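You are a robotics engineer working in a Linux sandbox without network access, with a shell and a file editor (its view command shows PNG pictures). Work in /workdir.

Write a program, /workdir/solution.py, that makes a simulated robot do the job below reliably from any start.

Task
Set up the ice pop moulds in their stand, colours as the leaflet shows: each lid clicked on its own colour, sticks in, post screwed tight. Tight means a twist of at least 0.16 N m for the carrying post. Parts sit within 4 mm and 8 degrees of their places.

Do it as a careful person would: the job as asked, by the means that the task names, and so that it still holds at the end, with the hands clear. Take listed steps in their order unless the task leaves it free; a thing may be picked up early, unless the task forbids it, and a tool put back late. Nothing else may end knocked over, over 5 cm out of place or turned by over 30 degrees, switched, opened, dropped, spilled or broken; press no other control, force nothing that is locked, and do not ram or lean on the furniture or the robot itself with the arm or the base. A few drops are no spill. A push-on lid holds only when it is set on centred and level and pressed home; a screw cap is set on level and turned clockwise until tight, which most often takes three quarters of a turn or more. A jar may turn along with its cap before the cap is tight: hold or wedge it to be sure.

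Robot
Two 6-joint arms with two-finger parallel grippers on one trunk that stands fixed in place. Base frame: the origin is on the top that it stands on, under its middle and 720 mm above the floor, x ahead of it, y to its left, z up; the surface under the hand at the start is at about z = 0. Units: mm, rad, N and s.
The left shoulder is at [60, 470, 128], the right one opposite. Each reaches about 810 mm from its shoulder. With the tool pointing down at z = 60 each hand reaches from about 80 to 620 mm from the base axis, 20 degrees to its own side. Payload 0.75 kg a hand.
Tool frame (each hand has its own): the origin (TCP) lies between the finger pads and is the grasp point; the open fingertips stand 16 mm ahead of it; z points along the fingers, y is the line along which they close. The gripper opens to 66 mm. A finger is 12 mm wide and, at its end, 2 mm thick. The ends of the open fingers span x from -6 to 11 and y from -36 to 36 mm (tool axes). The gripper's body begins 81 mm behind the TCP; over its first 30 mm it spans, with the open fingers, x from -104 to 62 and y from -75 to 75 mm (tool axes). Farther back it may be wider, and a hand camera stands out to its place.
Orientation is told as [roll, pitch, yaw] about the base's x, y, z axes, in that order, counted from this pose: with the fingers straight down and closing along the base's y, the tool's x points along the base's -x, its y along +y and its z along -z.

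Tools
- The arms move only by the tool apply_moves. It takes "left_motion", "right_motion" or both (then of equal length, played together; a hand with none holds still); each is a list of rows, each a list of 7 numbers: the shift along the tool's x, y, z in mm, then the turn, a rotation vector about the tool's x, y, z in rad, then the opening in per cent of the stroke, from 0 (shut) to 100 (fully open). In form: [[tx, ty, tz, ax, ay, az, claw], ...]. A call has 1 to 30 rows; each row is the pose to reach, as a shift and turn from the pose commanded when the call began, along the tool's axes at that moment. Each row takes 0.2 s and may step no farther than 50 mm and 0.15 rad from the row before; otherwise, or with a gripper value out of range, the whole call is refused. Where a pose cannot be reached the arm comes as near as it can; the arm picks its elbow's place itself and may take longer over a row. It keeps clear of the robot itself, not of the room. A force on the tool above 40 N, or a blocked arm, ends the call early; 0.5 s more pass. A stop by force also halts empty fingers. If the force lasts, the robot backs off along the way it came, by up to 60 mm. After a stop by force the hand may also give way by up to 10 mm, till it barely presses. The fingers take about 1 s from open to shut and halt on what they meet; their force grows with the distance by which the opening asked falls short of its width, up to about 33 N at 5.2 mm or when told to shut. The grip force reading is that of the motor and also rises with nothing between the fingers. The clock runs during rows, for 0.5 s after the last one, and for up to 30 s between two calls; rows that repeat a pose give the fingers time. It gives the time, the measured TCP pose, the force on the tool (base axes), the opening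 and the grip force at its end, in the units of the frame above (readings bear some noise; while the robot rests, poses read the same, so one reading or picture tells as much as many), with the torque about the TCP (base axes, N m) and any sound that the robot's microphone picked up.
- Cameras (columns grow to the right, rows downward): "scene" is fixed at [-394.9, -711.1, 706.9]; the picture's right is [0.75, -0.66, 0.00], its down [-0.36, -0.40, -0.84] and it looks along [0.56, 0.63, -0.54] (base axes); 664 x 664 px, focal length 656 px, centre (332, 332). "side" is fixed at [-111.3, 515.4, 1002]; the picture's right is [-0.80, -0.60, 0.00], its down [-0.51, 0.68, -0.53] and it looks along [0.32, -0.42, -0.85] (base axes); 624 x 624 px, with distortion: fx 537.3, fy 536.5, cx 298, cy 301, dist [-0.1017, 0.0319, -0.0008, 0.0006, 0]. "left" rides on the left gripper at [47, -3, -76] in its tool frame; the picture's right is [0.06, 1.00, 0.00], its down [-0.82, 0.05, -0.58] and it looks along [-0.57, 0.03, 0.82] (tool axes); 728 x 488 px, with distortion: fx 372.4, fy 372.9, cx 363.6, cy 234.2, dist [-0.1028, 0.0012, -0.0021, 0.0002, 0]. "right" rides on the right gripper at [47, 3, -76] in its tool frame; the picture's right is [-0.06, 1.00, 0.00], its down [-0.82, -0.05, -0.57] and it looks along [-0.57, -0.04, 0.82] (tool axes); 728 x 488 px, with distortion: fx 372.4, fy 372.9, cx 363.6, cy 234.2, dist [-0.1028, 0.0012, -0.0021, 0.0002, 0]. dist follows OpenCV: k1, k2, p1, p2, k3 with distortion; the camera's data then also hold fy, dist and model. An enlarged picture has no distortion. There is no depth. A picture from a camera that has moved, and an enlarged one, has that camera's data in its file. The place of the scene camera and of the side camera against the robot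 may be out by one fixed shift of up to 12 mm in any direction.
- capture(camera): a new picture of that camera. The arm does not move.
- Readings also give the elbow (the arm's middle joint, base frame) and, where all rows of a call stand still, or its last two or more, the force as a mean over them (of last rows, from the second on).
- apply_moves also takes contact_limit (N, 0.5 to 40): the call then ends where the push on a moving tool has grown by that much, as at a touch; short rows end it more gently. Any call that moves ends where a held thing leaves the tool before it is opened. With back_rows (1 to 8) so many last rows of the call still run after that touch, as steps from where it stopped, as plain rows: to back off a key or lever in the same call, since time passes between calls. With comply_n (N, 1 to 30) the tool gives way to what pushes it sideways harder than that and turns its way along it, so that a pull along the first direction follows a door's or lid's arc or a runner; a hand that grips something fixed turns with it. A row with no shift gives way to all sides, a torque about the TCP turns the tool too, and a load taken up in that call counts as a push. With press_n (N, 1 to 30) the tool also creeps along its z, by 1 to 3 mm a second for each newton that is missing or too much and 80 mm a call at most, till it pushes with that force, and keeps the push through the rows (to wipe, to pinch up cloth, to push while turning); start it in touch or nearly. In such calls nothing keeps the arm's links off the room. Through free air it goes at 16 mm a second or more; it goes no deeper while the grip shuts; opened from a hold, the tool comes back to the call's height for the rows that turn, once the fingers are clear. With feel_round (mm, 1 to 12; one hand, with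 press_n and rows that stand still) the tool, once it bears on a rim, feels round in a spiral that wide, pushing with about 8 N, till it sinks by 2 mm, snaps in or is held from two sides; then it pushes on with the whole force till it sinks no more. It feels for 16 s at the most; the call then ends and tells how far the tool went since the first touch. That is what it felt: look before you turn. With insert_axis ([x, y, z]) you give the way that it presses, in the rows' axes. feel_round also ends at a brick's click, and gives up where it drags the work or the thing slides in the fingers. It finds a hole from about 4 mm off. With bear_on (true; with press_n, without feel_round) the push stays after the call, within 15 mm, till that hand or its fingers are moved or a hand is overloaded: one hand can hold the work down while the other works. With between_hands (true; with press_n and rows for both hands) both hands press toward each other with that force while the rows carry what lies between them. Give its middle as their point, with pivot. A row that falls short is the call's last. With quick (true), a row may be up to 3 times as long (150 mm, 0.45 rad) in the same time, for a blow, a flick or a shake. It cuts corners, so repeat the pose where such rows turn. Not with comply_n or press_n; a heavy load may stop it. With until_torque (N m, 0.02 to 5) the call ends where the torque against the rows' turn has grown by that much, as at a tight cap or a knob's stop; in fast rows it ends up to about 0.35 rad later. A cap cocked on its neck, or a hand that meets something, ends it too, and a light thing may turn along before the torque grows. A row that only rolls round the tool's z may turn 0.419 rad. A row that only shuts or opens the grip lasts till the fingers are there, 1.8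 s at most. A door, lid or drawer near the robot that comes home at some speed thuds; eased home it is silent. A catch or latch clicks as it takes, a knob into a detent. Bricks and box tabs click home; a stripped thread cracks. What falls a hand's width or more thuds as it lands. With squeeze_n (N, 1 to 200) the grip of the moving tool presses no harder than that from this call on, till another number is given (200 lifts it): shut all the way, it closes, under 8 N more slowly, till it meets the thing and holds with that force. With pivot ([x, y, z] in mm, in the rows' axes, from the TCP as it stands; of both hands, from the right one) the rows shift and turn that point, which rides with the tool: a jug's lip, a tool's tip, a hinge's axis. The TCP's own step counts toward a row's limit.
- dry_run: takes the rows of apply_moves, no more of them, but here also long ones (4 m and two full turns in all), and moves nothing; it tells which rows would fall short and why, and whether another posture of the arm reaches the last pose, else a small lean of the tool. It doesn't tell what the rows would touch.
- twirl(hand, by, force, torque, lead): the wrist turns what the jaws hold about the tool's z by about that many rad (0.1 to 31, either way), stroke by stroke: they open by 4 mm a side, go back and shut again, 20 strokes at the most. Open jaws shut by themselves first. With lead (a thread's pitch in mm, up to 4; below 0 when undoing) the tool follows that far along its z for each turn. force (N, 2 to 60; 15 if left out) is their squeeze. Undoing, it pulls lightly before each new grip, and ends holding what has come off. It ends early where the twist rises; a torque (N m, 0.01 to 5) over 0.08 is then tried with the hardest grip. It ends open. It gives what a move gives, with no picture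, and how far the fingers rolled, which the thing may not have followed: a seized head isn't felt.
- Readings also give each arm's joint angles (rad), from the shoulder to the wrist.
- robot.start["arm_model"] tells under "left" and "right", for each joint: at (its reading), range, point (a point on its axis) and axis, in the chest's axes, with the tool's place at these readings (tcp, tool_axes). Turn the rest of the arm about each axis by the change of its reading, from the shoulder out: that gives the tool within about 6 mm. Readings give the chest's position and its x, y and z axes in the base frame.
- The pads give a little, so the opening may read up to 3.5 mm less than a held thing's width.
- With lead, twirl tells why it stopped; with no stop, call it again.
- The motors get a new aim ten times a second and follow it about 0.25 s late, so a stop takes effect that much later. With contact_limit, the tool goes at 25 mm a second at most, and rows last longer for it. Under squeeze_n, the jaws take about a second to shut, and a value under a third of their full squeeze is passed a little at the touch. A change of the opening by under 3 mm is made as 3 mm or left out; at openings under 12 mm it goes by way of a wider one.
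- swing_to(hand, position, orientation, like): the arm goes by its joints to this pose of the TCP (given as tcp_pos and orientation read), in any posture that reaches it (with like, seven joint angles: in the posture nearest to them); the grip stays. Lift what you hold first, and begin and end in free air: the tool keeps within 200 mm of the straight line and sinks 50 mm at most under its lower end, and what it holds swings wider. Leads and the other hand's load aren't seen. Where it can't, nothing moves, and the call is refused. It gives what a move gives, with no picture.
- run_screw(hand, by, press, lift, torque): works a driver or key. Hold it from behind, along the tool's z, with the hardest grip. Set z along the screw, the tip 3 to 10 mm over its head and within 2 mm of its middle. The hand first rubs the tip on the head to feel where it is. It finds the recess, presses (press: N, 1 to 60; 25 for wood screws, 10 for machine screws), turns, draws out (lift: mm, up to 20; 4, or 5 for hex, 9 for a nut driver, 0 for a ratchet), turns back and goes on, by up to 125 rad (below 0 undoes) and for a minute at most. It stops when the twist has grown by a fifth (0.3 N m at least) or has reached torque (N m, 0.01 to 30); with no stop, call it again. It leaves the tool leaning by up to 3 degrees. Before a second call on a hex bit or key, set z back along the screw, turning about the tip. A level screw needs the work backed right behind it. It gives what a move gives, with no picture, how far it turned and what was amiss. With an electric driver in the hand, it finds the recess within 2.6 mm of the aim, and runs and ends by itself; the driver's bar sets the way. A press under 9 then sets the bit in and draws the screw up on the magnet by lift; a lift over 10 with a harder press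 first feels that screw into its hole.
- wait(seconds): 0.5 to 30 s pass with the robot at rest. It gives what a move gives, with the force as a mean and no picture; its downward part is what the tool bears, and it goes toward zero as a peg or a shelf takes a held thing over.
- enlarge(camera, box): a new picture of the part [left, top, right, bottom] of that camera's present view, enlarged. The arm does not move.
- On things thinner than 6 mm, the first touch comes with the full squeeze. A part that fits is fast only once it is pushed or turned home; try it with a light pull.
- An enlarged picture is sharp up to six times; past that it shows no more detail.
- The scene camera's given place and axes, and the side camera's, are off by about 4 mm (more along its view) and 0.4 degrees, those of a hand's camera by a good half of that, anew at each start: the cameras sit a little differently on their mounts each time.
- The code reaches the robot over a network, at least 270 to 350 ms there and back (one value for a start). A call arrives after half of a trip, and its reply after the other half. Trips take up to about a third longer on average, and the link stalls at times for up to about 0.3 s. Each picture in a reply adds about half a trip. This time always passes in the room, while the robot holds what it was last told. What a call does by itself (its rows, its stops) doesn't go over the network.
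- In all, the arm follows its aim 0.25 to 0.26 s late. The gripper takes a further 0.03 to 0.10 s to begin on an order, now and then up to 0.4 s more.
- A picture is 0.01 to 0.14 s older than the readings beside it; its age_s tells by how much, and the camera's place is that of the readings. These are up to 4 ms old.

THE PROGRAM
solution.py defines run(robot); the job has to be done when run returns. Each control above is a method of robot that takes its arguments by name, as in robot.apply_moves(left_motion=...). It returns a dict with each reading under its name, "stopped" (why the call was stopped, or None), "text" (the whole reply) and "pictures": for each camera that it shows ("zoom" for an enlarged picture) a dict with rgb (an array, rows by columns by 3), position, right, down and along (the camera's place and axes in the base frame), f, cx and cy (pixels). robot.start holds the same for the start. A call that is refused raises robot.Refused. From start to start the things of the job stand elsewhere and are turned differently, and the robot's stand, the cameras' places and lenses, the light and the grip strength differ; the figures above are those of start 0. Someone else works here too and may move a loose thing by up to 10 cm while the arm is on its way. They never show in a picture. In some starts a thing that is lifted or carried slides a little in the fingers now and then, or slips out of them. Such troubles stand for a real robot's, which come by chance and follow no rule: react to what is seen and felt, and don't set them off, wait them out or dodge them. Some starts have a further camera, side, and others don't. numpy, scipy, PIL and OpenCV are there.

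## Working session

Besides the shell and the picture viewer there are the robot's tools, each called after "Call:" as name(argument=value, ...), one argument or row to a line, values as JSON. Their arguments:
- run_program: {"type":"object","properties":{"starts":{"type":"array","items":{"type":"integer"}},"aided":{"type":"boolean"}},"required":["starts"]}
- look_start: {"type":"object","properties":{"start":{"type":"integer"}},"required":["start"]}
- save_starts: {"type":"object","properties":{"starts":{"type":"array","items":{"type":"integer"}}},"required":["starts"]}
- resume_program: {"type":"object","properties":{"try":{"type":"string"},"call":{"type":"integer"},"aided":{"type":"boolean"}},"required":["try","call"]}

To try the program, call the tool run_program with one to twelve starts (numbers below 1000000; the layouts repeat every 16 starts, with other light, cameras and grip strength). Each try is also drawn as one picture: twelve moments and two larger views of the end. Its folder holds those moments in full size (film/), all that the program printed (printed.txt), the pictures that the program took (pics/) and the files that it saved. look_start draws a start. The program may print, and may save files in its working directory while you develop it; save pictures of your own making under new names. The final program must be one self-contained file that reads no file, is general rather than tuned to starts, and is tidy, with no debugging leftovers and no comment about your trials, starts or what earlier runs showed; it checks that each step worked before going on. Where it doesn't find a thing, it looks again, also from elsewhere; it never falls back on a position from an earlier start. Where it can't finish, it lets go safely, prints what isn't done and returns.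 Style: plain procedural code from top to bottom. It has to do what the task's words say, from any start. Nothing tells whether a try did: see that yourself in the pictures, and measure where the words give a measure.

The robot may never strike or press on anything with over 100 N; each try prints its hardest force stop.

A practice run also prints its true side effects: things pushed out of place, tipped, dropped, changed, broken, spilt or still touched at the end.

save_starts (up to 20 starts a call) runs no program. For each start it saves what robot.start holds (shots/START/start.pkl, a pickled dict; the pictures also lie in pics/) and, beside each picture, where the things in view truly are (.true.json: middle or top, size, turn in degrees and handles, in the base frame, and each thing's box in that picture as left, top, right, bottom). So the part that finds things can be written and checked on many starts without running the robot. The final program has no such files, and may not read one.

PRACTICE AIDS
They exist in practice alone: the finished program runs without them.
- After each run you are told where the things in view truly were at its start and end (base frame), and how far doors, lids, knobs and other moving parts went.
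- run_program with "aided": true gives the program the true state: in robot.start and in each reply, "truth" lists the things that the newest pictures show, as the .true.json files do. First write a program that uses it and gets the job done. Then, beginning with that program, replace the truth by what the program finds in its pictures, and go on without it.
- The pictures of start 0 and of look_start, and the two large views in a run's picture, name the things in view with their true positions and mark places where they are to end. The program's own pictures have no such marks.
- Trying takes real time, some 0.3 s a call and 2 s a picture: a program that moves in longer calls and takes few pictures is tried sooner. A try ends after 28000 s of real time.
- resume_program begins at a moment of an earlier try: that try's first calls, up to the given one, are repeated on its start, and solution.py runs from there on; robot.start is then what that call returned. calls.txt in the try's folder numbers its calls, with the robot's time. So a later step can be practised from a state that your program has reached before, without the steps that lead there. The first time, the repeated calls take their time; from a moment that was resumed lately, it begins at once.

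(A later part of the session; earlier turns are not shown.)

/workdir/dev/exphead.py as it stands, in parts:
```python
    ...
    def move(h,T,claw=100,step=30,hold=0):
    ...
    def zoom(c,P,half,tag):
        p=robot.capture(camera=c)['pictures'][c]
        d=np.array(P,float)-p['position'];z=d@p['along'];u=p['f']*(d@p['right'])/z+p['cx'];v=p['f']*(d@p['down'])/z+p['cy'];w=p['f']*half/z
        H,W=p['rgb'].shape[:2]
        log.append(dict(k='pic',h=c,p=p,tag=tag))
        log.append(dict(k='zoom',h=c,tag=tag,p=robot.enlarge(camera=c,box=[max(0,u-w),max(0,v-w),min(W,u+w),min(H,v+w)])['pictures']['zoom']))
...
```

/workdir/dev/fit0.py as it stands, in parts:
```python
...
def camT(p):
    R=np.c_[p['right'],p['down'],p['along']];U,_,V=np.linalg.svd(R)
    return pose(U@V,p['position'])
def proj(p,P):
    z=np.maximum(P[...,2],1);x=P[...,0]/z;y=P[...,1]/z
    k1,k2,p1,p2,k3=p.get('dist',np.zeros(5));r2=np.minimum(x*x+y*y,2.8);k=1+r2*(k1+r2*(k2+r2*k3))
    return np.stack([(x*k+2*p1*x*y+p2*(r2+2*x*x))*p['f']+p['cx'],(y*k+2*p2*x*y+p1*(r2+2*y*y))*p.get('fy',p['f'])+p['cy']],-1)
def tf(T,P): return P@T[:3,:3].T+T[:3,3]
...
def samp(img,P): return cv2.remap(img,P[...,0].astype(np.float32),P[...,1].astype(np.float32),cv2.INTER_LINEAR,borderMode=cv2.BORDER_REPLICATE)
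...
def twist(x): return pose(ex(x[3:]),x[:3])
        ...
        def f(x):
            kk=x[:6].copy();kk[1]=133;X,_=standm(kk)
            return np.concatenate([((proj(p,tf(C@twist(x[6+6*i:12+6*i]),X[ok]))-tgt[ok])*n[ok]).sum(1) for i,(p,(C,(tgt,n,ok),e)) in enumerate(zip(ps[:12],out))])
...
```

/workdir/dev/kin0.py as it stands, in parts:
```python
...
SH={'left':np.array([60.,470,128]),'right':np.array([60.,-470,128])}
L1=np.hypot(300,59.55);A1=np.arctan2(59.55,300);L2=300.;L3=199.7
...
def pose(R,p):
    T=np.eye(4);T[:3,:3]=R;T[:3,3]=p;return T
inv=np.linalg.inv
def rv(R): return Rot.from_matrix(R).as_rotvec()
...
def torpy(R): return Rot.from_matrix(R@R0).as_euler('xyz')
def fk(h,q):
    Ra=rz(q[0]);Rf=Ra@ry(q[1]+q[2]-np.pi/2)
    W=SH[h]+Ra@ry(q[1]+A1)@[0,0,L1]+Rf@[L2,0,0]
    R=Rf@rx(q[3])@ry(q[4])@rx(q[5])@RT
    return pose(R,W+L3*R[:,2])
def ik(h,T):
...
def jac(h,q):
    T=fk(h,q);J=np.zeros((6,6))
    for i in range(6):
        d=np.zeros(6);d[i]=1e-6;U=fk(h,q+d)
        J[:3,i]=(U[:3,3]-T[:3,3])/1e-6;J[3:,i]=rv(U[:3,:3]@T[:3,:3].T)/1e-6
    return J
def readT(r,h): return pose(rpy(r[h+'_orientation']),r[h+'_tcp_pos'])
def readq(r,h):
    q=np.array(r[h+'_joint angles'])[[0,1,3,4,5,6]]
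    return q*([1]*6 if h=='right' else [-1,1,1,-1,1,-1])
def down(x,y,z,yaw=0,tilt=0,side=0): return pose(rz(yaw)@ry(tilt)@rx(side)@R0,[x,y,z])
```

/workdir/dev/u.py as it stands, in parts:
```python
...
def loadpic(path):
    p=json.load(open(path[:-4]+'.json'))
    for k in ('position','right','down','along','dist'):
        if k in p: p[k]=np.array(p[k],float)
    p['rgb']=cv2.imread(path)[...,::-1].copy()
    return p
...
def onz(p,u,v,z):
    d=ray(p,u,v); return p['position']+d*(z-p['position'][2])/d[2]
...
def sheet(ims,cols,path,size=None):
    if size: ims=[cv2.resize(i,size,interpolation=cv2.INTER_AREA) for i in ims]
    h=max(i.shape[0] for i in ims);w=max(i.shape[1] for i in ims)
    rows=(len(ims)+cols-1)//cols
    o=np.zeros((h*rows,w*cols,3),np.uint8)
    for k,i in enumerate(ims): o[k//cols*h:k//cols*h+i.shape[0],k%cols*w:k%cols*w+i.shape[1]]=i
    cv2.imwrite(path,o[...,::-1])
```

View /workdir/v/a.png

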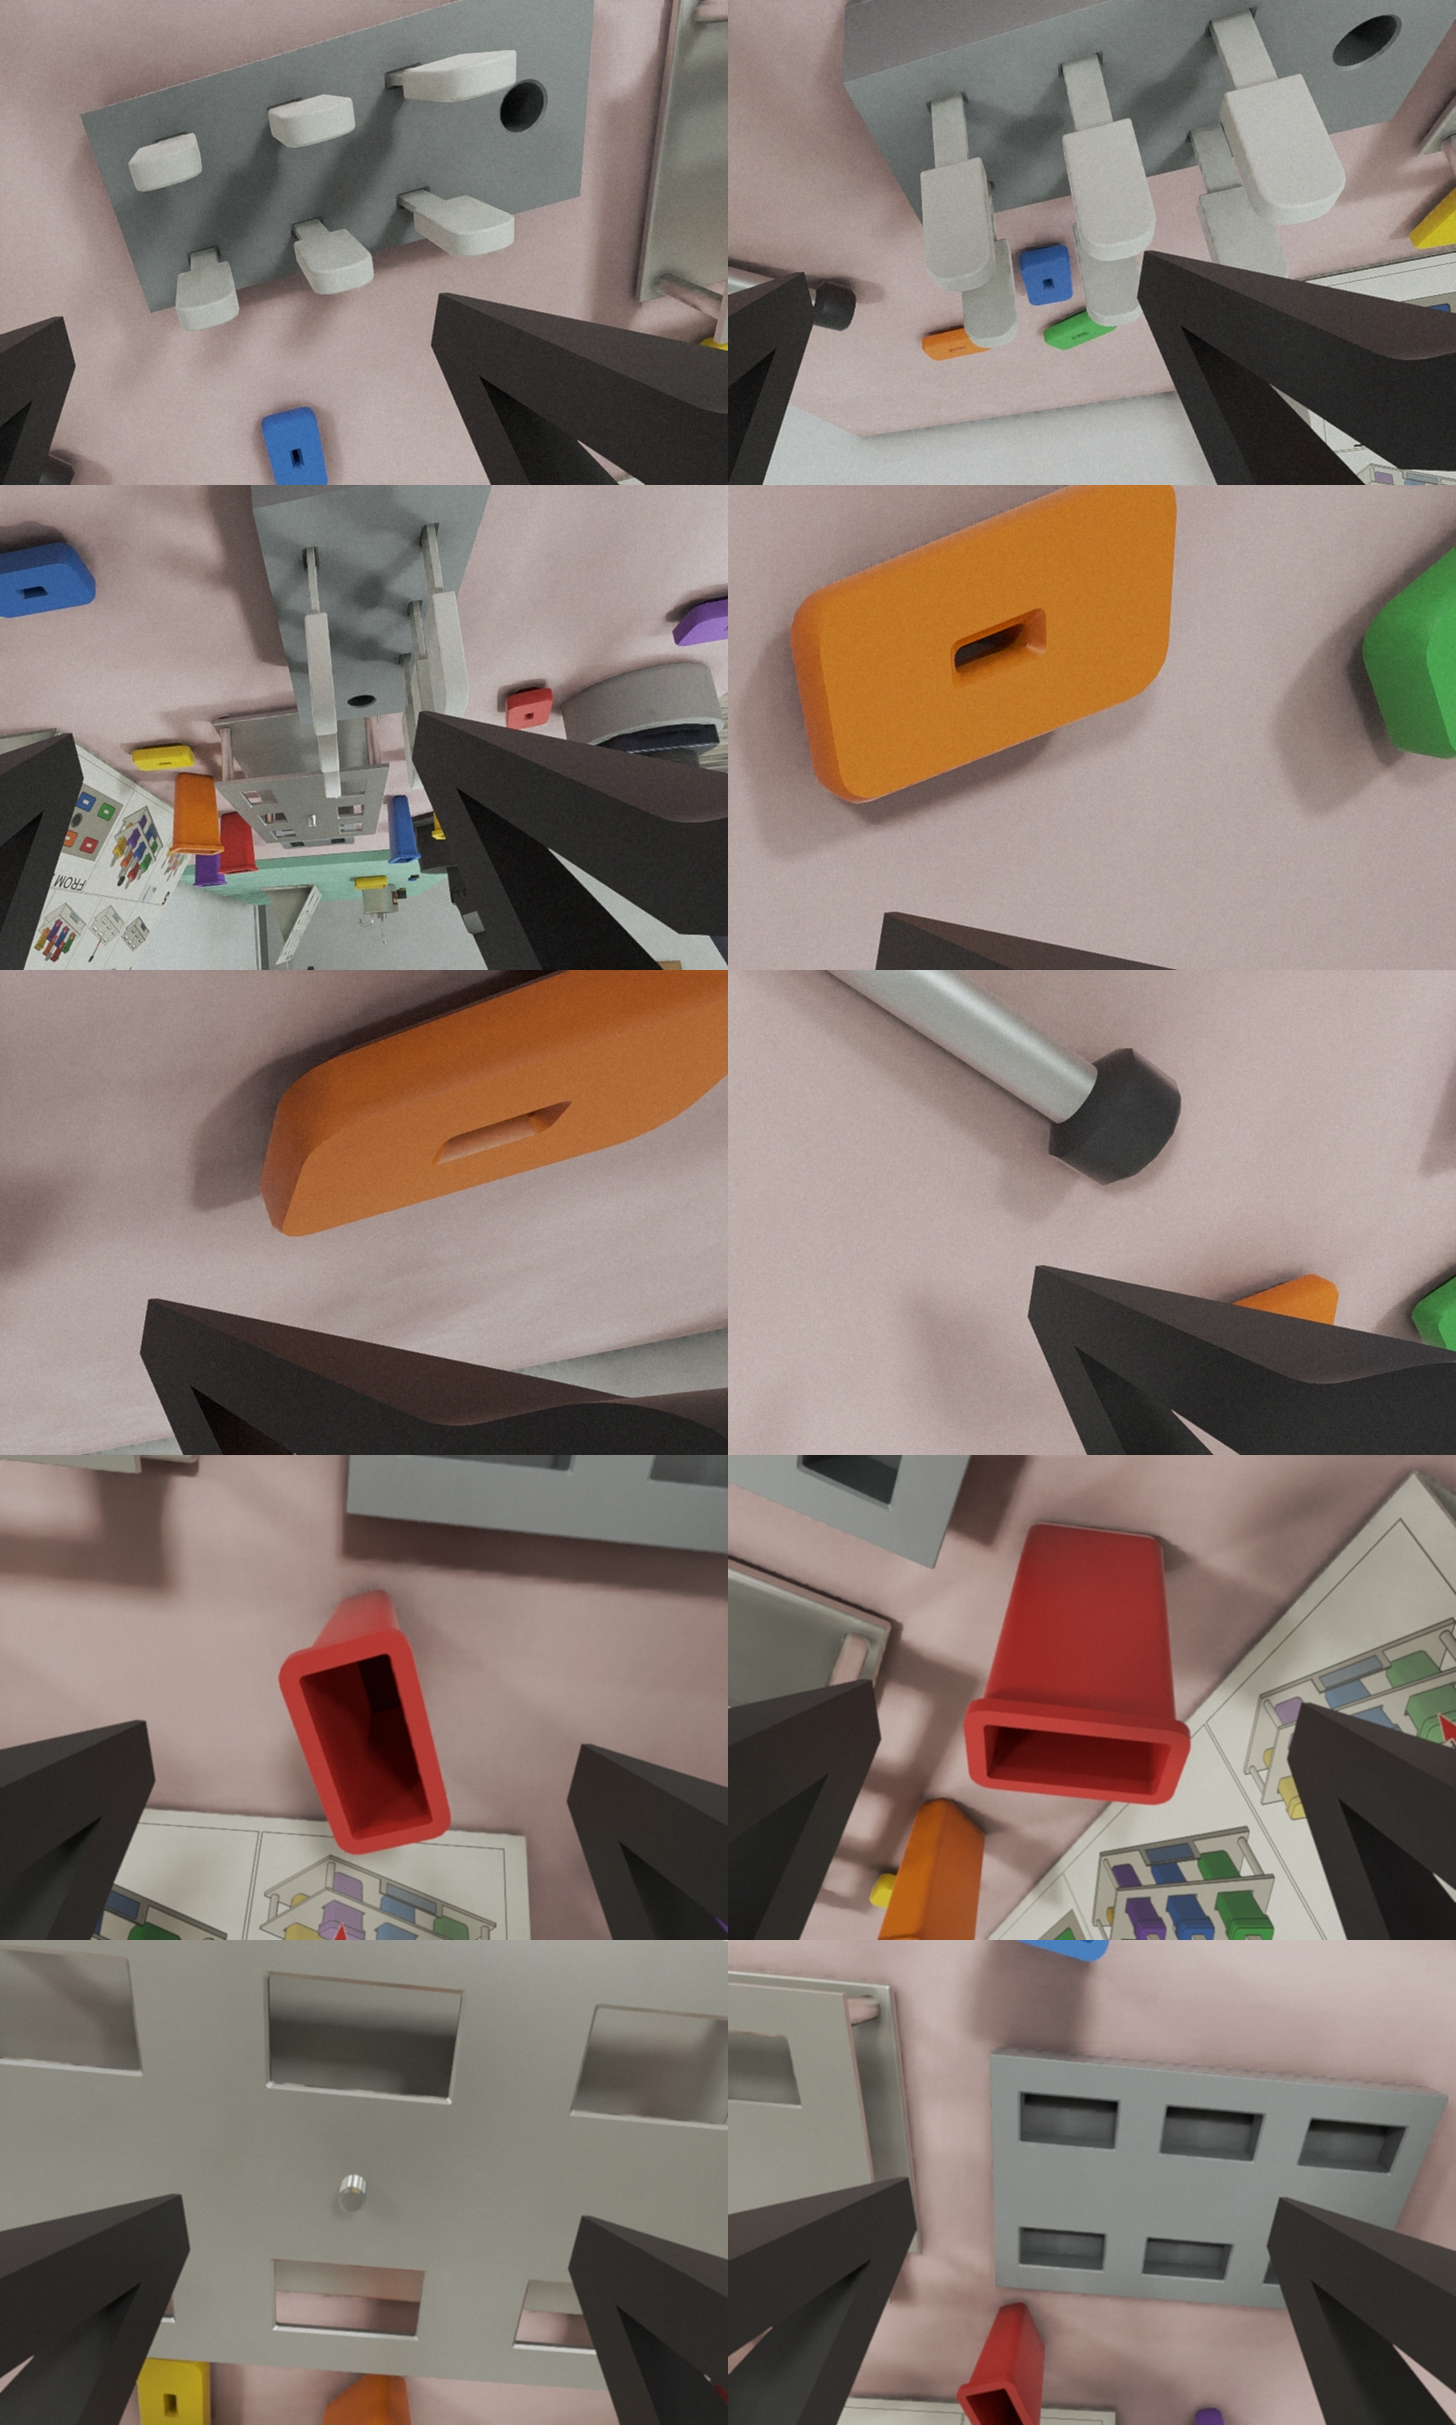

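```bash
cd /workdir; cat > dev/t4.py <<'E'
from fit0 import *
np.set_printoptions(precision=1)
log=pickle.load(open('runs/006_start0/log.pkl','rb'))
# rebuild commanded poses
cmd={};rec=[]
for i,e in enumerate(log):
    h=e['h']
    if e['k']=='swing': cmd[h]=e['cmd']
    if e['k']=='move':
        if e['r']['stopped']: cmd[h]=readT(e['r'],h)
        else: r=e['rows'][-1];cmd[h]=cmd[h]@twist(np.array(r[:6]))
    if e['k'] in('move','wait'): rec.append((h,e['k'],e.get('tag'),ik(h,cmd[h]),ik(h,readT(e['r'],h)),readq(e['r'],h),np.r_[e['r'][h+'_ft_force'],np.array(e['r'][h+'_torque'])*1000]))
for h in('left','right'):
    R=[r for r in rec if r[0]==h];idx=[i for i,r in enumerate(R) if r[2]=='id']
    for g in range(4):
        I=idx[g*30:g*30+30]
        E=np.array([R[i][4]-R[i][3] for i in I])*1000;D=np.array([R[i][4]-R[i-1][4] for i in I])*1000
        tau=np.array([jac(h,R[i][4]).T@R[i][6]/1000 for i in I])
        print(h,np.round(R[I[0]][3],2).tolist())
        for nm,s in(('+',1),('-',-1)):
            print('  ',nm,' '.join('%6.1f(%.1f)'%(np.mean(E[s*D[:,j]>4,j]),np.std(E[s*D[:,j]>4,j])) for j in range(6)))
        print('   kp',[np.round(np.polyfit(E[:,j]/1000,tau[:,j],1),2).tolist() for j in range(6)])
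        print('   creep',np.abs(np.array([R[i+1][4]-R[i][4] for i in I if R[i+1][1]=='wait'])).max(0)*1000,'ik-read',np.std([R[i][4]-R[i][5] for i in I],0)*1000)
E
python3 dev/t4.py
```

```text
left [-1.07, 0.34, 1.17, -0.06, 1.56, -1.03]
   +   -0.9(0.7)    3.6(2.5)   -2.3(3.7)   -2.5(1.4)   -2.1(4.0)   -5.2(2.4)
   -    3.6(1.1)   45.3(2.1)   12.4(2.9)    5.0(1.8)    3.5(2.6)    2.7(2.8)
   kp [[109.49, -0.17], [44.29, -0.97], [358.25, -2.09], [25.83, -0.05], [-55.14, -0.83], [6.43, -0.0]]
   creep [2.4 1.9 3.4 4.  2.2 6.6] ik-read [0.7 0.9 1.1 0.7 1.  0.8]
left [-0.89, -0.18, 1.77, 0.02, 1.48, -0.96]
   +   -1.6(1.4)   -1.1(2.1)   -1.5(2.0)   -1.9(1.5)   -5.7(2.4)   -4.9(2.3)
   -    4.2(1.6)   29.6(1.9)   13.3(1.9)    5.2(2.1)    3.4(2.2)    1.3(2.7)
   kp [[63.5, -0.07], [59.44, -0.23], [350.09, -1.94], [21.0, -0.03], [31.02, 0.13], [6.22, 0.01]]
   creep [1.3 4.3 2.6 2.2 4.  4.2] ik-read [0.7 0.7 0.9 0.8 1.  1.2]
left [0.06, -0.26, 2.05, -0.03, 1.31, -0.02]
   +   -0.0(1.7)   -2.7(1.5)   -1.7(2.0)   -3.9(1.4)   -5.7(2.3)   -2.7(3.7)
   -    3.9(1.8)   26.2(2.5)   13.9(1.9)    4.5(1.4)    2.2(2.6)    3.5(3.0)
   kp [[58.1, -0.11], [55.35, -0.16], [324.67, -1.84], [22.9, 0.0], [43.04, 0.16], [3.65, 0.0]]
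   creep [2.3 3.6 3.1 2.1 2.5 1.8] ik-read [0.8 0.7 0.8 1.  0.8 1.1]
left [-1.13, 0.73, 0.66, 0.01, 1.75, -1.2]
   +   -0.5(1.2)   11.6(8.5)   -1.1(9.0)   -1.9(2.1)   -2.5(6.7)   -1.8(1.9)
   -    4.3(0.8)   53.1(6.0)    4.4(7.7)    4.4(2.3)    6.0(6.1)    3.3(2.2)
   kp [[44.79, -0.09], [24.27, -0.08], [197.73, -0.24], [25.08, -0.02], [250.96, -0.59], [4.32, -0.0]]
   creep [0.3 1.9 5.7 4.1 7.5 1.8] ik-read [0.7 1.2 2.4 0.8 1.7 0.8]
right [0.84, 0.3, 1.3, -0.05, 1.4, 1.09]
   +    7.9(1.6)   -4.7(2.3)    5.4(4.7)  -22.4(2.2)   -9.7(4.5)    5.9(3.0)
   -   12.3(1.1)   32.1(2.4)   19.7(3.1)  -15.1(2.2)   -2.0(4.4)   12.9(3.1)
   kp [[59.26, -0.54], [46.27, -0.36], [351.09, -4.04], [20.81, 0.41], [65.66, 0.02], [5.5, -0.04]]
   creep [2.1 4.2 3.2 2.1 2.6 3.9] ik-read [0.6 0.9 1.  0.9 1.2 0.9]
right [0.73, -0.21, 1.96, -0.05, 1.42, 0.92]
   +   12.0(2.2)   -9.1(7.2)    3.3(2.9)  -22.4(2.3)  -11.0(2.1)   10.2(5.0)
   -   17.6(1.6)   15.8(2.4)   20.0(2.3)  -14.1(2.6)   -0.5(2.7)   18.0(3.6)
   kp [[36.94, -0.51], [29.98, 0.3], [346.56, -3.9], [14.98, 0.3], [74.42, 0.26], [3.29, -0.05]]
   creep [1.9 3.5 6.3 3.3 5.7 3.7] ik-read [0.8 0.7 0.8 0.9 0.8 1. ]
right [-0.32, -0.33, 2.05, 0.12, 1.28, -0.18]
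   +   -3.2(2.1)  -17.4(2.4)    1.2(2.3)   -2.1(2.7)   -9.6(2.7)   -7.1(3.1)
   -    1.5(1.5)    8.9(2.1)   16.2(2.5)    4.8(1.7)   -0.8(3.0)   -0.5(3.4)
   kp [[66.44, 0.07], [40.05, 0.43], [362.13, -3.06], [22.97, -0.04], [189.01, 0.9], [3.51, 0.0]]
   creep [2.5 3.5 4.2 2.4 1.4 2.5] ik-read [0.9 0.8 0.9 0.9 1.  1. ]
right [0.98, 0.58, 0.84, -0.01, 1.63, 1.17]
   +    7.1(1.3)   -2.6(3.8)   10.4(6.7)  -23.5(2.3)   -8.3(3.2)    2.2(2.1)
   -   10.6(1.0)   39.5(2.8)   18.5(7.6)  -15.1(2.6)   -3.2(6.0)    9.0(2.4)
   kp [[68.44, -0.53], [15.6, 0.24], [290.81, -4.52], [14.87, 0.3], [-27.59, -0.92], [4.57, -0.03]]
   creep [1.4 5.2 7.  1.9 3.9 4.4] ik-read [0.7 1.1 1.7 0.8 1.3 0.8]
```

```bash
cd /workdir; cat > dev/t5.py <<'E'
from fit0 import *
P=[None]+[loadpic(f'runs/002_start0/pics/00{i}_zoom.png') for i in range(1,7)]
s=624/664
a=onz(P[5],301*s,186*s,15);b=onz(P[5],523*s,179*s,8);print(a,b,np.linalg.norm(a-b))
for n,(u1,v1),(u2,v2),z in [('knob dia',(320,156),(320,215),15),('shaft',(430,167),(430,197),11),('knoblen',(301,186),(349,185),15)]:
    print(n,np.linalg.norm(onz(P[5],u1*s,v1*s,z)-onz(P[5],u2*s,v2*s,z)))
E
python3 dev/t5.py
cat > dev/exp3.py <<'E'
    try:
        h='left'
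        C=robot.start['pictures']['scene']['position'];P=np.array([300,280,290.]);d=(P-C)/np.linalg.norm(P-C)
        zt=np.array([0,0,-1.]);zt-=d*(zt@d);zt/=np.linalg.norm(zt)
        for nm,x in (('gx',-d),('gy',-np.cross(d,zt))):
            T=pose(np.c_[x,np.cross(zt,x),zt],P);print(ik(h,T))
            for cl in (100,):
                move(h,T,cl,hold=6);zoom('scene',P-zt*100,150,nm)
        for P in ([280,60,170],[300,100,150],[260,130,190]):
            r=move(h,down(*P));q0=ik(h,readT(r,h))
            for i in range(6):
                r=robot.wait(seconds=.5 if i<4 else 3);print(r['clock'],np.round((ik(h,readT(r,h))-q0)*1000,1),r[h+'_tcp_pos'],r[h+'_ft_force'])
        move(h,down(330,520,200));r=move(h,down(330,520,40),0,hold=5)
        for z in range(25,-20,-3):
            r=move(h,down(330,520,z),0);print(z,r[h+'_tcp_pos'],r[h+'_ft_force'],np.round((ik(h,readT(r,h))-ik(h,cmd[h]))*1000,1))
            if r['stopped']: break
        r=robot.apply_moves(left_motion=[[0,0,-40,0,0,0,0]]);print(r['left_tcp_pos'])
        r=robot.apply_moves(left_motion=[[0,0,5*i,0,0,0,0] for i in range(1,12)],contact_limit=3);print(r['text'][:420])
        r=robot.apply_moves(left_motion=[[0,0,0,0,0,0,0]]*10,press_n=20);print(r['text'][:520])
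        r=robot.apply_moves(left_motion=[[0,0,0,0,0,0,0]]*10,press_n=15,feel_round=3);print(r['text'][:520])
    finally: pickle.dump(log,open('log.pkl','wb'))
E
cat dev/kin0.py dev/exphead.py dev/exp3.py > solution.py
```

```text
[ 366.72 -396.13   15.  ] [ 274.86 -481.64    8.  ] 125.69142844733179
knob dia 45.32696584622895
shaft 23.230707235130122
knoblen 26.486588347604474
```

Call:
run_program(
  starts=[0],
)

```text
start 0: the program ran to its end; ended at 107 s after 45 calls; force stops 2, the hardest at 50 N; side effects: none; picture: runs/007_start0/film.png
truly, at the start (base frame, mm): red mould middle [398.0, 266.0, 44.0], turned -159.0 degrees; pop stick middle [248.0, -193.0, 61.0], turned -90.0 degrees; orange mould middle [404.0, 80.0, 44.0], turned 138.0 degrees; pop stick middle [247.0, -238.0, 61.0], turned -90.0 degrees; yellow mould middle [124.0, 104.0, 44.0], turned 21.0 degrees; pop stick middle [247.0, -283.0, 61.0], turned -90.0 degrees; green mould middle [42.0, 201.0, 44.0], turned -144.0 degrees; pop stick middle [204.0, -192.0, 61.0], turned -90.0 degrees; blue mould middle [167.0, 277.0, 44.0], turned -99.0 degrees; pop stick middle [203.0, -237.0, 61.0], turned -90.0 degrees; purple mould middle [478.0, 407.0, 44.0], turned -164.0 degrees; pop stick middle [203.0, -282.0, 61.0], turned -90.0 degrees; red lid middle [87.0, -20.0, 9.0], turned -76.0 degrees; orange lid middle [459.0, -351.0, 9.0], turned -86.0 degrees; yellow lid middle [407.0, -13.0, 9.0], turned 176.0 degrees; green lid middle [476.0, -250.0, 9.0], turned -59.0 degrees
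truly, at the end (base frame, mm): red mould middle [398.0, 266.0, 44.0], turned -159.0 degrees; pop stick middle [248.0, -193.0, 61.0], turned -90.0 degrees; orange mould middle [404.0, 80.0, 44.0], turned 138.0 degrees; pop stick middle [247.0, -238.0, 61.0], turned -90.0 degrees; yellow mould middle [124.0, 104.0, 44.0], turned 21.0 degrees; pop stick middle [247.0, -283.0, 61.0], turned -90.0 degrees; green mould middle [42.0, 201.0, 44.0], turned -144.0 degrees; pop stick middle [204.0, -192.0, 61.0], turned -90.0 degrees; blue mould middle [167.0, 277.0, 44.0], turned -99.0 degrees; pop stick middle [203.0, -237.0, 61.0], turned -90.0 degrees; purple mould middle [478.0, 407.0, 44.0], turned -164.0 degrees; pop stick middle [203.0, -282.0, 61.0], turned -90.0 degrees; red lid middle [87.0, -20.0, 9.0], turned -76.0 degrees; orange lid middle [459.0, -351.0, 9.0], turned -86.0 degrees; yellow lid middle [407.0, -13.0, 9.0], turned 176.0 degrees; green lid middle [476.0, -250.0, 9.0], turned -59.0 degrees
[8.2, -13.0, 0.2]
57.7 [-0.9 -2.8  2.2  0.1  2.8 -0.8] [262.3, 128.0, 175.8] [7.1, -11.1, 0.8]
59.1 [-1.2 -4.7  4.4  0.1  2.5 -1.2] [261.9, 128.4, 175.9] [7.5, -11.4, -0.3]
63.0 [-1.6 -6.7  5.8  0.1  3.1 -1.5] [261.5, 128.8, 176.3] [7.0, -8.3, -0.9]
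66.9 [-2.3 -7.8  6.   0.1  4.1 -2.3] [261.1, 128.9, 176.7] [5.0, -7.5, -0.7]
25 [329.3, 520.0, 25.8] [2.1, 0.1, 6.2] [-1.  -4.3  1.7  2.7  2.2 -6.8]
22 [329.9, 520.0, 22.9] [1.3, -0.7, 6.7] [-1.4 -2.9 -0.5  2.7  3.  -7.2]
19 [329.8, 520.0, 20.1] [0.9, -1.3, 7.3] [-1.3 -3.7 -0.3  2.7  3.7 -7.2]
16 [329.9, 520.2, 16.8] [1.5, -0.7, 6.4] [-0.6 -2.6 -0.4  2.8  2.7 -6.6]
13 [329.8, 520.2, 16.2] [0.7, 0.1, 18.4] [-0.6 -9.5 -2.8  2.8 11.9 -6.5]
10 [329.7, 520.1, 16.0] [-2.7, -1.4, 32.6] [ -0.6 -18.8  -4.    2.3  20.5  -6.2]
STOP stopped in row 1 (left hand): the force on the tool passed its limit at 50 N (the readings are from after the stop); the commanded pose is now the measured one
7 [330.0, 515.4, 16.5] [-0.3, -5.9, 2.9] [ -9.8 -29.2  -7.1 -13.   35.9  -7.6]
[326.6, 518.8, 47.2]
clock: 86.6
left_tcp_pos: [329.1, 519.5, 48.7]
left_orientation: [-0.002, 0.005, 0.005]
left_ft_force: [2.9, -0.3, -1.7]
left_torque: [0.08, -0.17, -0.05]
left_width: 0.0
left_finger_force: 0.0
left_joint angles: [-0.182, -0.073, 0.0, 2.3, 0.002, 0.92, -0.178]
left_elbow: [97.1, 477.1, 432.0]
right_tcp_pos: [330.8, -520.1, 255.2]
right_orientation: [0.002, 0.017, 0.002]
right_ft_force: [1.4, -0.1, 0.2]
right_torque: 
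clock: 89.3
left_tcp_pos: [332.1, 520.3, 16.2]
left_orientation: [0.005, -0.016, 0.007]
left_ft_force: [-1.8, -1.1, 1.5]
left_mean force: [0.84, 0.81, 9.28]
left_torque: [0.13, -0.33, -0.03]
left_width: 0.0
left_finger_force: 0.0
left_joint angles: [-0.182, 0.005, 0.0, 2.349, -0.002, 0.773, -0.175]
left_elbow: [120.1, 481.1, 428.0]
right_tcp_pos: [330.8, -520.1, 255.1]
right_orientation: [0.002, 0.017, 0.002]
right_ft_force: [0.7, 0.4, 0.0]
right_mean force: [0.59, -0.2, 0.47]
right_torque: [0.05, 0.07, 0.03]
right
clock: 106.7
left_tcp_pos: [326.3, 524.6, 16.4]
left_orientation: [0.014, -0.054, -0.007]
left_ft_force: [20.1, 4.3, 11.9]
left_mean force: [2.95, -0.71, 14.47]
left_torque: [-0.05, 0.31, -0.05]
left_width: 0.3
left_finger_force: 0.7
left_joint angles: [-0.201, -0.031, 0.0, 2.395, -0.003, 0.723, -0.204]
left_elbow: [109.0, 480.0, 430.1]
right_tcp_pos: [330.8, -520.1, 255.1]
right_orientation: [0.002, 0.016, 0.002]
right_ft_force: [0.0, 0.4, 0.6]
right_mean force: [0.4, -0.11, 0.28]
right_torque: [0.05, 0.06, 0.03]
```

```bash
cd /workdir; d=$(ls -d runs/* | tail -1); head -38 $d/printed.txt; cat > dev/t6.py <<E
from fit0 import *
log=pickle.load(open('$d/log.pkl','rb'))
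ims=[]
for i,e in enumerate(log):
    if e['k']=='zoom':
        r=log[i-2]['r'];T=readT(r,'left');p=e['p'];ax=1 if e['tag']=='gx' else 0
        a,b=np.meshgrid(np.arange(-140,140,1/3),np.arange(-230,30,1/3));X=np.zeros(a.shape+(3,));X[...,ax]=a;X[...,2]=b
        im=samp(p['rgb'],proj(p,tf(inv(camT(p))@T,X)));im=(255*(im/255)**.6).astype(np.uint8)
        for g in range(-140,140,20): cv2.line(im,((g+140)*3,0),((g+140)*3,779),(255,0,0) if g==0 else (90,160,255),1);cv2.putText(im,str(g),((g+140)*3,775),0,.4,(255,0,0))
        for g in range(-220,30,20): cv2.line(im,(0,(g+230)*3),(839,(g+230)*3),(255,0,0) if g==0 else (90,160,255),1);cv2.putText(im,str(g),(0,(g+230)*3),0,.4,(255,0,0))
        ims.append(im)
sheet(ims,2,'v/a.png')
E
python3 dev/t6.py
```

```text
[-0.45811018 -0.15459621  1.5740725  -0.33408566  1.76370065 -1.47516712]
[-0.45811018 -0.15459621  1.5740725  -0.33408566  1.76370065 -3.04596344]
24.8 [-1.3  2.5 -5.   0.8 -0.2  0.6] [279.5, 62.3, 164.7] [-7.4, 15.2, -4.4]
26.2 [-2.1  2.7 -5.5  2.6 -0.8 -0.3] [279.6, 62.1, 164.8] [-7.5, 12.9, -2.8]
27.6 [-2.3  3.3 -6.9  2.6 -0.1  1.5] [279.6, 61.9, 164.9] [-6.1, 12.8, -3.1]
29.0 [-2.2  3.  -6.3  2.6 -0.3  1.6] [279.6, 62.0, 164.9] [-5.7, 11.2, -2.3]
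32.9 [-1.8  3.8 -7.7  0.8 -1.1  2.1] [279.7, 61.5, 164.9] [-3.4, 8.8, -0.8]
36.8 [-2.   5.3 -9.7  0.8 -0.5  1.9] [279.8, 61.1, 164.8] [-3.7, 7.0, 0.1]
39.9 [ 0.9 -1.5  2.6 -1.3 -1.4  2.1] [298.7, 99.5, 131.6] [9.4, -16.1, 0.5]
41.3 [ 1.1 -2.6  3.9 -1.3 -1.7  2.3] [298.6, 99.8, 131.7] [8.8, -14.8, 0.8]
42.6 [ 1.3 -3.2  4.6 -1.3 -1.7  2.5] [298.6, 100.0, 131.8] [9.3, -15.4, 0.7]
44.1 [ 1.5 -3.9  5.  -1.3 -1.3  2.8] [298.6, 100.2, 132.0] [8.5, -14.0, -0.2]
48.0 [ 1.3 -5.5  6.4  0.4 -2.2  2.2] [298.7, 100.5, 132.3] [7.8, -11.6, 0.0]
51.8 [ 2.5 -8.2  7.6 -0.6 -2.5  3.6] [298.8, 100.9, 133.1] [5.1, -8.8, -1.2]
55.0 [-0.5 -1.   0.   0.1  3.2 -0.5] [262.7, 127.6, 175.7] [9.9, -12.7, 1.0]
56.3 [-0.7 -1.9  1.   0.1  3.2 -0.7] [262.5, 127.8, 175.8] [8.2, -13.0, 0.2]
57.7 [-0.9 -2.8  2.2  0.1  2.8 -0.8] [262.3, 128.0, 175.8] [7.1, -11.1, 0.8]
59.1 [-1.2 -4.7  4.4  0.1  2.5 -1.2] [261.9, 128.4, 175.9] [7.5, -11.4, -0.3]
63.0 [-1.6 -6.7  5.8  0.1  3.1 -1.5] [261.5, 128.8, 176.3] [7.0, -8.3, -0.9]
66.9 [-2.3 -7.8  6.   0.1  4.1 -2.3] [261.1, 128.9, 176.7] [5.0, -7.5, -0.7]
25 [329.3, 520.0, 25.8] [2.1, 0.1, 6.2] [-1.  -4.3  1.7  2.7  2.2 -6.8]
22 [329.9, 520.0, 22.9] [1.3, -0.7, 6.7] [-1.4 -2.9 -0.5  2.7  3.  -7.2]
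19 [329.8, 520.0, 20.1] [0.9, -1.3, 7.3] [-1.3 -3.7 -0.3  2.7  3.7 -7.2]
16 [329.9, 520.2, 16.8] [1.5, -0.7, 6.4] [-0.6 -2.6 -0.4  2.8  2.7 -6.6]
13 [329.8, 520.2, 16.2] [0.7, 0.1, 18.4] [-0.6 -9.5 -2.8  2.8 11.9 -6.5]
10 [329.7, 520.1, 16.0] [-2.7, -1.4, 32.6] [ -0.6 -18.8  -4.    2.3  20.5  -6.2]
STOP stopped in row 1 (left hand): the force on the tool passed its limit at 50 N (the readings are from after the stop); the commanded pose is now the measured one
7 [330.0, 515.4, 16.5] [-0.3, -5.9, 2.9] [ -9.8 -29.2  -7.1 -13.   35.9  -7.6]
[326.6, 518.8, 47.2]
clock: 86.6
left_tcp_pos: [329.1, 519.5, 48.7]
left_orientation: [-0.002, 0.005, 0.005]
left_ft_force: [2.9, -0.3, -1.7]
left_torque: [0.08, -0.17, -0.05]
left_width: 0.0
left_finger_force: 0.0
left_joint angles: [-0.182, -0.073, 0.0, 2.3, 0.002, 0.92, -0.178]
left_elbow: [97.1, 477.1, 432.0]
```

View /workdir/v/a.png

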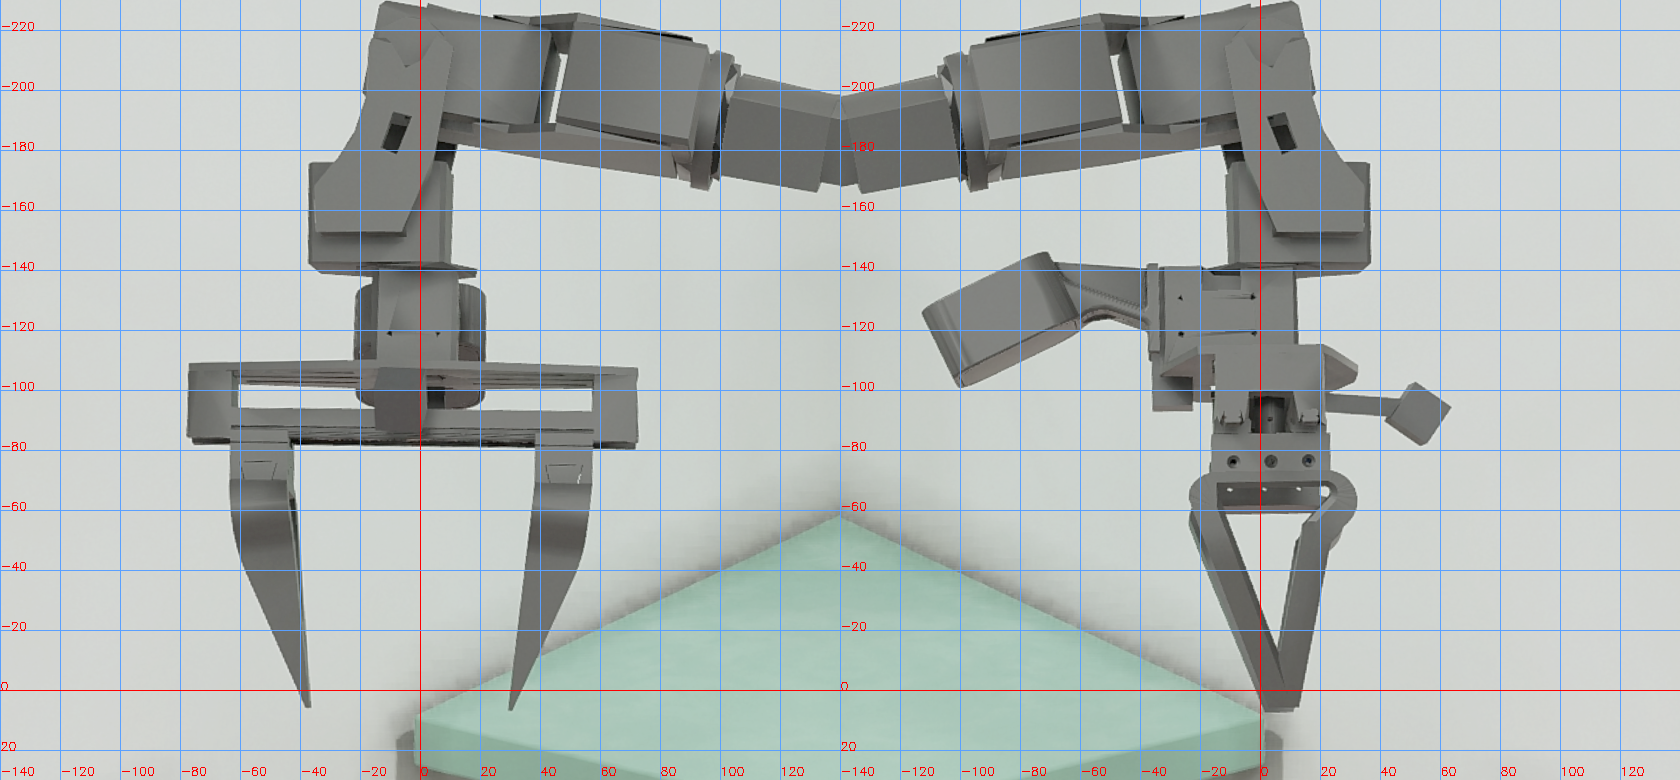

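```bash
cd /workdir; cat > dev/exp4.py <<'E'
def band(q):
    r=(L1*np.sin(q[1]+A1)+L2*np.cos(q[1]+q[2]-np.pi/2))
    sag=np.array([0,.07*r-7.5,5.5,0,0,0])/1000
    fr=np.array([2.4,.026*r+7.4,7.5,3.6,4,3.4])/1000
    return sag,fr
def run(robot):
    aim={};Q={};log=[];trim={h:np.zeros((2,6)) for h in SH}
    rng=np.random.default_rng(1)
    def note(r):
        for h in SH: Q[h]=ik(h,readT(r,h))
    def go(h,qt,hold,relax,learn=.4):
        q0=Q[h];n=int(max(1,np.ceil(np.linalg.norm(fk(h,q0)[:3,3]-fk(h,qt)[:3,3])/20),np.ceil(np.abs(q0-qt).sum()/.09)))
        d=np.sign(qt-q0)*(abs(qt-q0)>.0005);cs=[]
        for i in range(1,n+1):
            q=q0+(qt-q0)*i/n;sag,fr=band(q)
            cs.append(q-sag-trim[h][0]+d*(fr+trim[h][1]))
        cs+=[cs[-1]]*hold
        if relax: cs.append(qt-sag-trim[h][0])
        Ts=[fk(h,c) for c in cs];rows=[]
        for T in Ts: D=inv(aim[h])@T;rows.append(list(D[:3,3])+list(rv(D[:3,:3]))+[100])
        r=robot.apply_moves(**{h+'_motion':rows});aim[h]=Ts[-1];note(r)
        if r['stopped']: print(r['stopped'])
        e=Q[h]-qt;m=abs(Q[h]-q0)>.002
        log.append(dict(h=h,q0=q0,qt=qt,q=Q[h],c=cs[n-1],hold=hold,relax=relax,trim=trim[h].copy(),f=r[h+'_ft_force']))
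        trim[h][0]+=learn*.5*e*m*abs(d);trim[h][1]-=learn*.5*e*d*m
        return fk(h,Q[h])[:3,3]-fk(h,qt)[:3,3]
    for h,s in (('left',1),('right',-1)):
        T=down(330,s*520,260);note(robot.swing_to(hand=h,position=list(T[:3,3]),orientation=list(torpy(T[:3,:3]))));aim[h]=T
    for h,s in (('left',1),('right',-1)):
        go(h,ik(h,down(300,s*300,200)),1,1)
        for P in ([280,s*150,170],[280,s*30,170]):
          go(h,ik(h,down(*P)),1,1)
          for hold,relax in ((0,0),(2,1),(4,1)):
            E=[]
            for i in range(6):
                qt=ik(h,down(*(P+rng.uniform(-20,20,3)),rng.uniform(-.3,.3),rng.uniform(-.1,.1)))
                E.append([go(h,qt,hold,relax) for k in range(3)])
            print(h,P,hold,relax,np.round(np.sqrt((np.array(E)**2).mean(0)),1).tolist())
          print(np.round(trim[h]*1000,1).tolist())
        go(h,ik(h,down(300,s*300,200)),1,1);go(h,ik(h,down(330,s*520,260)),1,1)
    pickle.dump(log,open('log.pkl','wb'))
E
cat dev/kin0.py dev/exp4.py > solution.py
```

```text
(no output)
```

Call:
run_program(
  starts=[1,2],
)

```text
start 1: the program crashed; ended at 225 s after 114 calls; force stops 0; side effects: none; picture: runs/008_start1/film.png
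truly, at the start (base frame, mm): red mould middle [489.0, 274.0, 44.0], turned -87.0 degrees; pop stick middle [270.0, -247.0, 61.0], turned -82.0 degrees; orange mould middle [395.0, 111.0, 44.0], turned 102.0 degrees; pop stick middle [276.0, -291.0, 61.0], turned -82.0 degrees; yellow mould middle [435.0, 207.0, 44.0], turned 174.0 degrees; pop stick middle [282.0, -336.0, 61.0], turned -82.0 degrees; green mould middle [220.0, 485.0, 44.0], turned -171.0 degrees; pop stick middle [226.0, -253.0, 61.0], turned -82.0 degrees; blue mould middle [397.0, 446.0, 44.0], turned 44.0 degrees; pop stick middle [233.0, -297.0, 61.0], turned -82.0 degrees; purple mould middle [120.0, 284.0, 44.0], turned 154.0 degrees; pop stick middle [239.0, -342.0, 61.0], turned -82.0 degrees; red lid middle [379.0, -263.0, 9.0], turned -74.0 degrees; orange lid middle [151.0, -282.0, 9.0], turned 124.0 degrees; yellow lid middle [345.0, -461.0, 9.0], turned -141.0 degrees; green lid middle [410.0, -83.0, 9.0], turned -121.0 degrees
truly, at the end (base frame, mm): red mould middle [489.0, 274.0, 44.0], turned -87.0 degrees; pop stick middle [270.0, -247.0, 61.0], turned -82.0 degrees; orange mould middle [395.0, 111.0, 44.0], turned 102.0 degrees; pop stick middle [276.0, -291.0, 61.0], turned -82.0 degrees; yellow mould middle [435.0, 207.0, 44.0], turned 174.0 degrees; pop stick middle [282.0, -336.0, 61.0], turned -82.0 degrees; green mould middle [220.0, 485.0, 44.0], turned -171.0 degrees; pop stick middle [226.0, -253.0, 61.0], turned -82.0 degrees; blue mould middle [397.0, 446.0, 44.0], turned 44.0 degrees; pop stick middle [233.0, -297.0, 61.0], turned -82.0 degrees; purple mould middle [120.0, 284.0, 44.0], turned 154.0 degrees; pop stick middle [239.0, -342.0, 61.0], turned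 -82.0 degrees; red lid middle [379.0, -263.0, 9.0], turned -74.0 degrees; orange lid middle [151.0, -282.0, 9.0], turned 124.0 degrees; yellow lid middle [345.0, -461.0, 9.0], turned -141.0 degrees; green lid middle [410.0, -83.0, 9.0], turned -121.0 degrees
left [280, 150, 170] 0 0 [[0.9, 0.8, 0.5], [0.8, 0.6, 0.4], [0.6, 0.8, 0.5]]
left [280, 150, 170] 2 1 [[1.2, 0.9, 0.9], [0.9, 0.4, 0.4], [0.6, 0.5, 0.6]]
left [280, 150, 170] 4 1 [[1.0, 0.6, 0.5], [0.5, 0.4, 0.6], [0.4, 0.4, 1.1]]
[[1.3, -0.3, 1.9, -0.9, -1.2, 3.8], [-0.0, -1.1, -1.3, -0.9, -2.1, 0.7]]
left [280, 30, 170] 0 0 [[0.7, 0.8, 1.4], [0.7, 0.7, 1.7], [0.9, 1.0, 2.5]]
left [280, 30, 170] 2 1 [[1.4, 1.0, 1.5], [0.4, 0.4, 1.7], [0.5, 0.7, 0.4]]
left [280, 30, 170] 4 1 [[0.5, 0.6, 1.4], [0.5, 0.9, 2.7], [0.4, 0.6, 3.3]]
[[1.5, -5.2, 7.0, -1.1, -2.1, 2.1], [0.3, -2.8, 0.1, -2.4, 4.3, -0.9]]
Traceback (most recent call last):
  File "solution.py", line 81, in run
    go(h,ik(h,down(300,s*300,200)),1,1);go(h,ik(h,down(330,s*520,260)),1,1)
    ~~^^^^^^^^^^^^^^^^^^^^^^^^^^^^^^^^^
  File "solution.py", line 62, in go
    r=robot.apply_moves(**{h+'_motion':rows});aim[h]=Ts[-1];note(r)
Refused: the rows must be a list of 1 to 30 entries

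start 2: the program crashed; ended at 232 s after 114 calls; force stops 0; side effects: none; picture: runs/008_start2/film.png
truly, at the start (base frame, mm): red mould middle [395.0, 516.0, 44.0], turned -53.0 degrees; pop stick middle [96.0, -141.0, 61.0], turned -78.0 degrees; orange mould middle [433.0, 239.0, 44.0], turned 59.0 degrees; pop stick middle [105.0, -185.0, 61.0], turned -78.0 degrees; yellow mould middle [409.0, 148.0, 44.0], turned -53.0 degrees; pop stick middle [114.0, -229.0, 61.0], turned -78.0 degrees; green mould middle [431.0, 346.0, 44.0], turned -107.0 degrees; pop stick middle [52.0, -150.0, 61.0], turned -78.0 degrees; blue mould middle [99.0, 238.0, 44.0], turned 123.0 degrees; pop stick middle [62.0, -194.0, 61.0], turned -78.0 degrees; purple mould middle [181.0, 364.0, 44.0], turned -114.0 degrees; pop stick middle [71.0, -238.0, 61.0], turned -78.0 degrees; red lid middle [533.0, -326.0, 9.0], turned 54.0 degrees; orange lid middle [163.0, -352.0, 9.0], turned 111.0 degrees; yellow lid middle [335.0, -317.0, 9.0], turned 87.0 degrees; green lid middle [404.0, 33.0, 9.0], turned 164.0 degrees
truly, at the end (base frame, mm): red mould middle [395.0, 516.0, 44.0], turned -53.0 degrees; pop stick middle [96.0, -141.0, 61.0], turned -78.0 degrees; orange mould middle [433.0, 239.0, 44.0], turned 59.0 degrees; pop stick middle [105.0, -185.0, 61.0], turned -78.0 degrees; yellow mould middle [409.0, 148.0, 44.0], turned -53.0 degrees; pop stick middle [114.0, -229.0, 61.0], turned -78.0 degrees; green mould middle [431.0, 346.0, 44.0], turned -107.0 degrees; pop stick middle [52.0, -150.0, 61.0], turned -78.0 degrees; blue mould middle [99.0, 238.0, 44.0], turned 123.0 degrees; pop stick middle [62.0, -194.0, 61.0], turned -78.0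 degrees; purple mould middle [181.0, 364.0, 44.0], turned -114.0 degrees; pop stick middle [71.0, -238.0, 61.0], turned -78.0 degrees; red lid middle [533.0, -326.0, 9.0], turned 54.0 degrees; orange lid middle [163.0, -352.0, 9.0], turned 111.0 degrees; yellow lid middle [335.0, -317.0, 9.0], turned 87.0 degrees; green lid middle [404.0, 33.0, 9.0], turned 164.0 degrees
left [280, 150, 170] 0 0 [[0.9, 0.3, 0.4], [0.6, 0.5, 0.5], [0.4, 0.5, 0.5]]
left [280, 150, 170] 2 1 [[0.7, 0.5, 0.5], [0.5, 0.6, 0.7], [0.3, 0.5, 0.6]]
left [280, 150, 170] 4 1 [[0.7, 0.9, 0.8], [0.3, 0.4, 1.0], [0.5, 0.3, 0.7]]
[[-1.2, -2.4, 2.7, -0.6, 0.8, -2.2], [-0.7, -1.6, -0.4, -2.4, -2.7, -3.0]]
left [280, 30, 170] 0 0 [[0.9, 0.7, 0.8], [0.7, 0.8, 0.7], [0.6, 0.7, 0.7]]
left [280, 30, 170] 2 1 [[1.0, 0.6, 2.3], [0.7, 0.4, 1.2], [0.8, 1.0, 0.8]]
left [280, 30, 170] 4 1 [[0.3, 0.6, 0.9], [0.4, 0.4, 0.3], [0.1, 0.7, 0.9]]
[[0.6, -4.2, 2.5, -0.9, -0.3, 0.6], [-0.9, -0.2, -1.3, -3.1, -2.5, -2.9]]
Traceback (most recent call last):
  File "solution.py", line 81, in run
    go(h,ik(h,down(300,s*300,200)),1,1);go(h,ik(h,down(330,s*520,260)),1,1)
    ~~^^^^^^^^^^^^^^^^^^^^^^^^^^^^^^^^^
  File "solution.py", line 62, in go
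    r=robot.apply_moves(**{h+'_motion':rows});aim[h]=Ts[-1];note(r)
Refused: the rows must be a list of 1 to 30 entries
```

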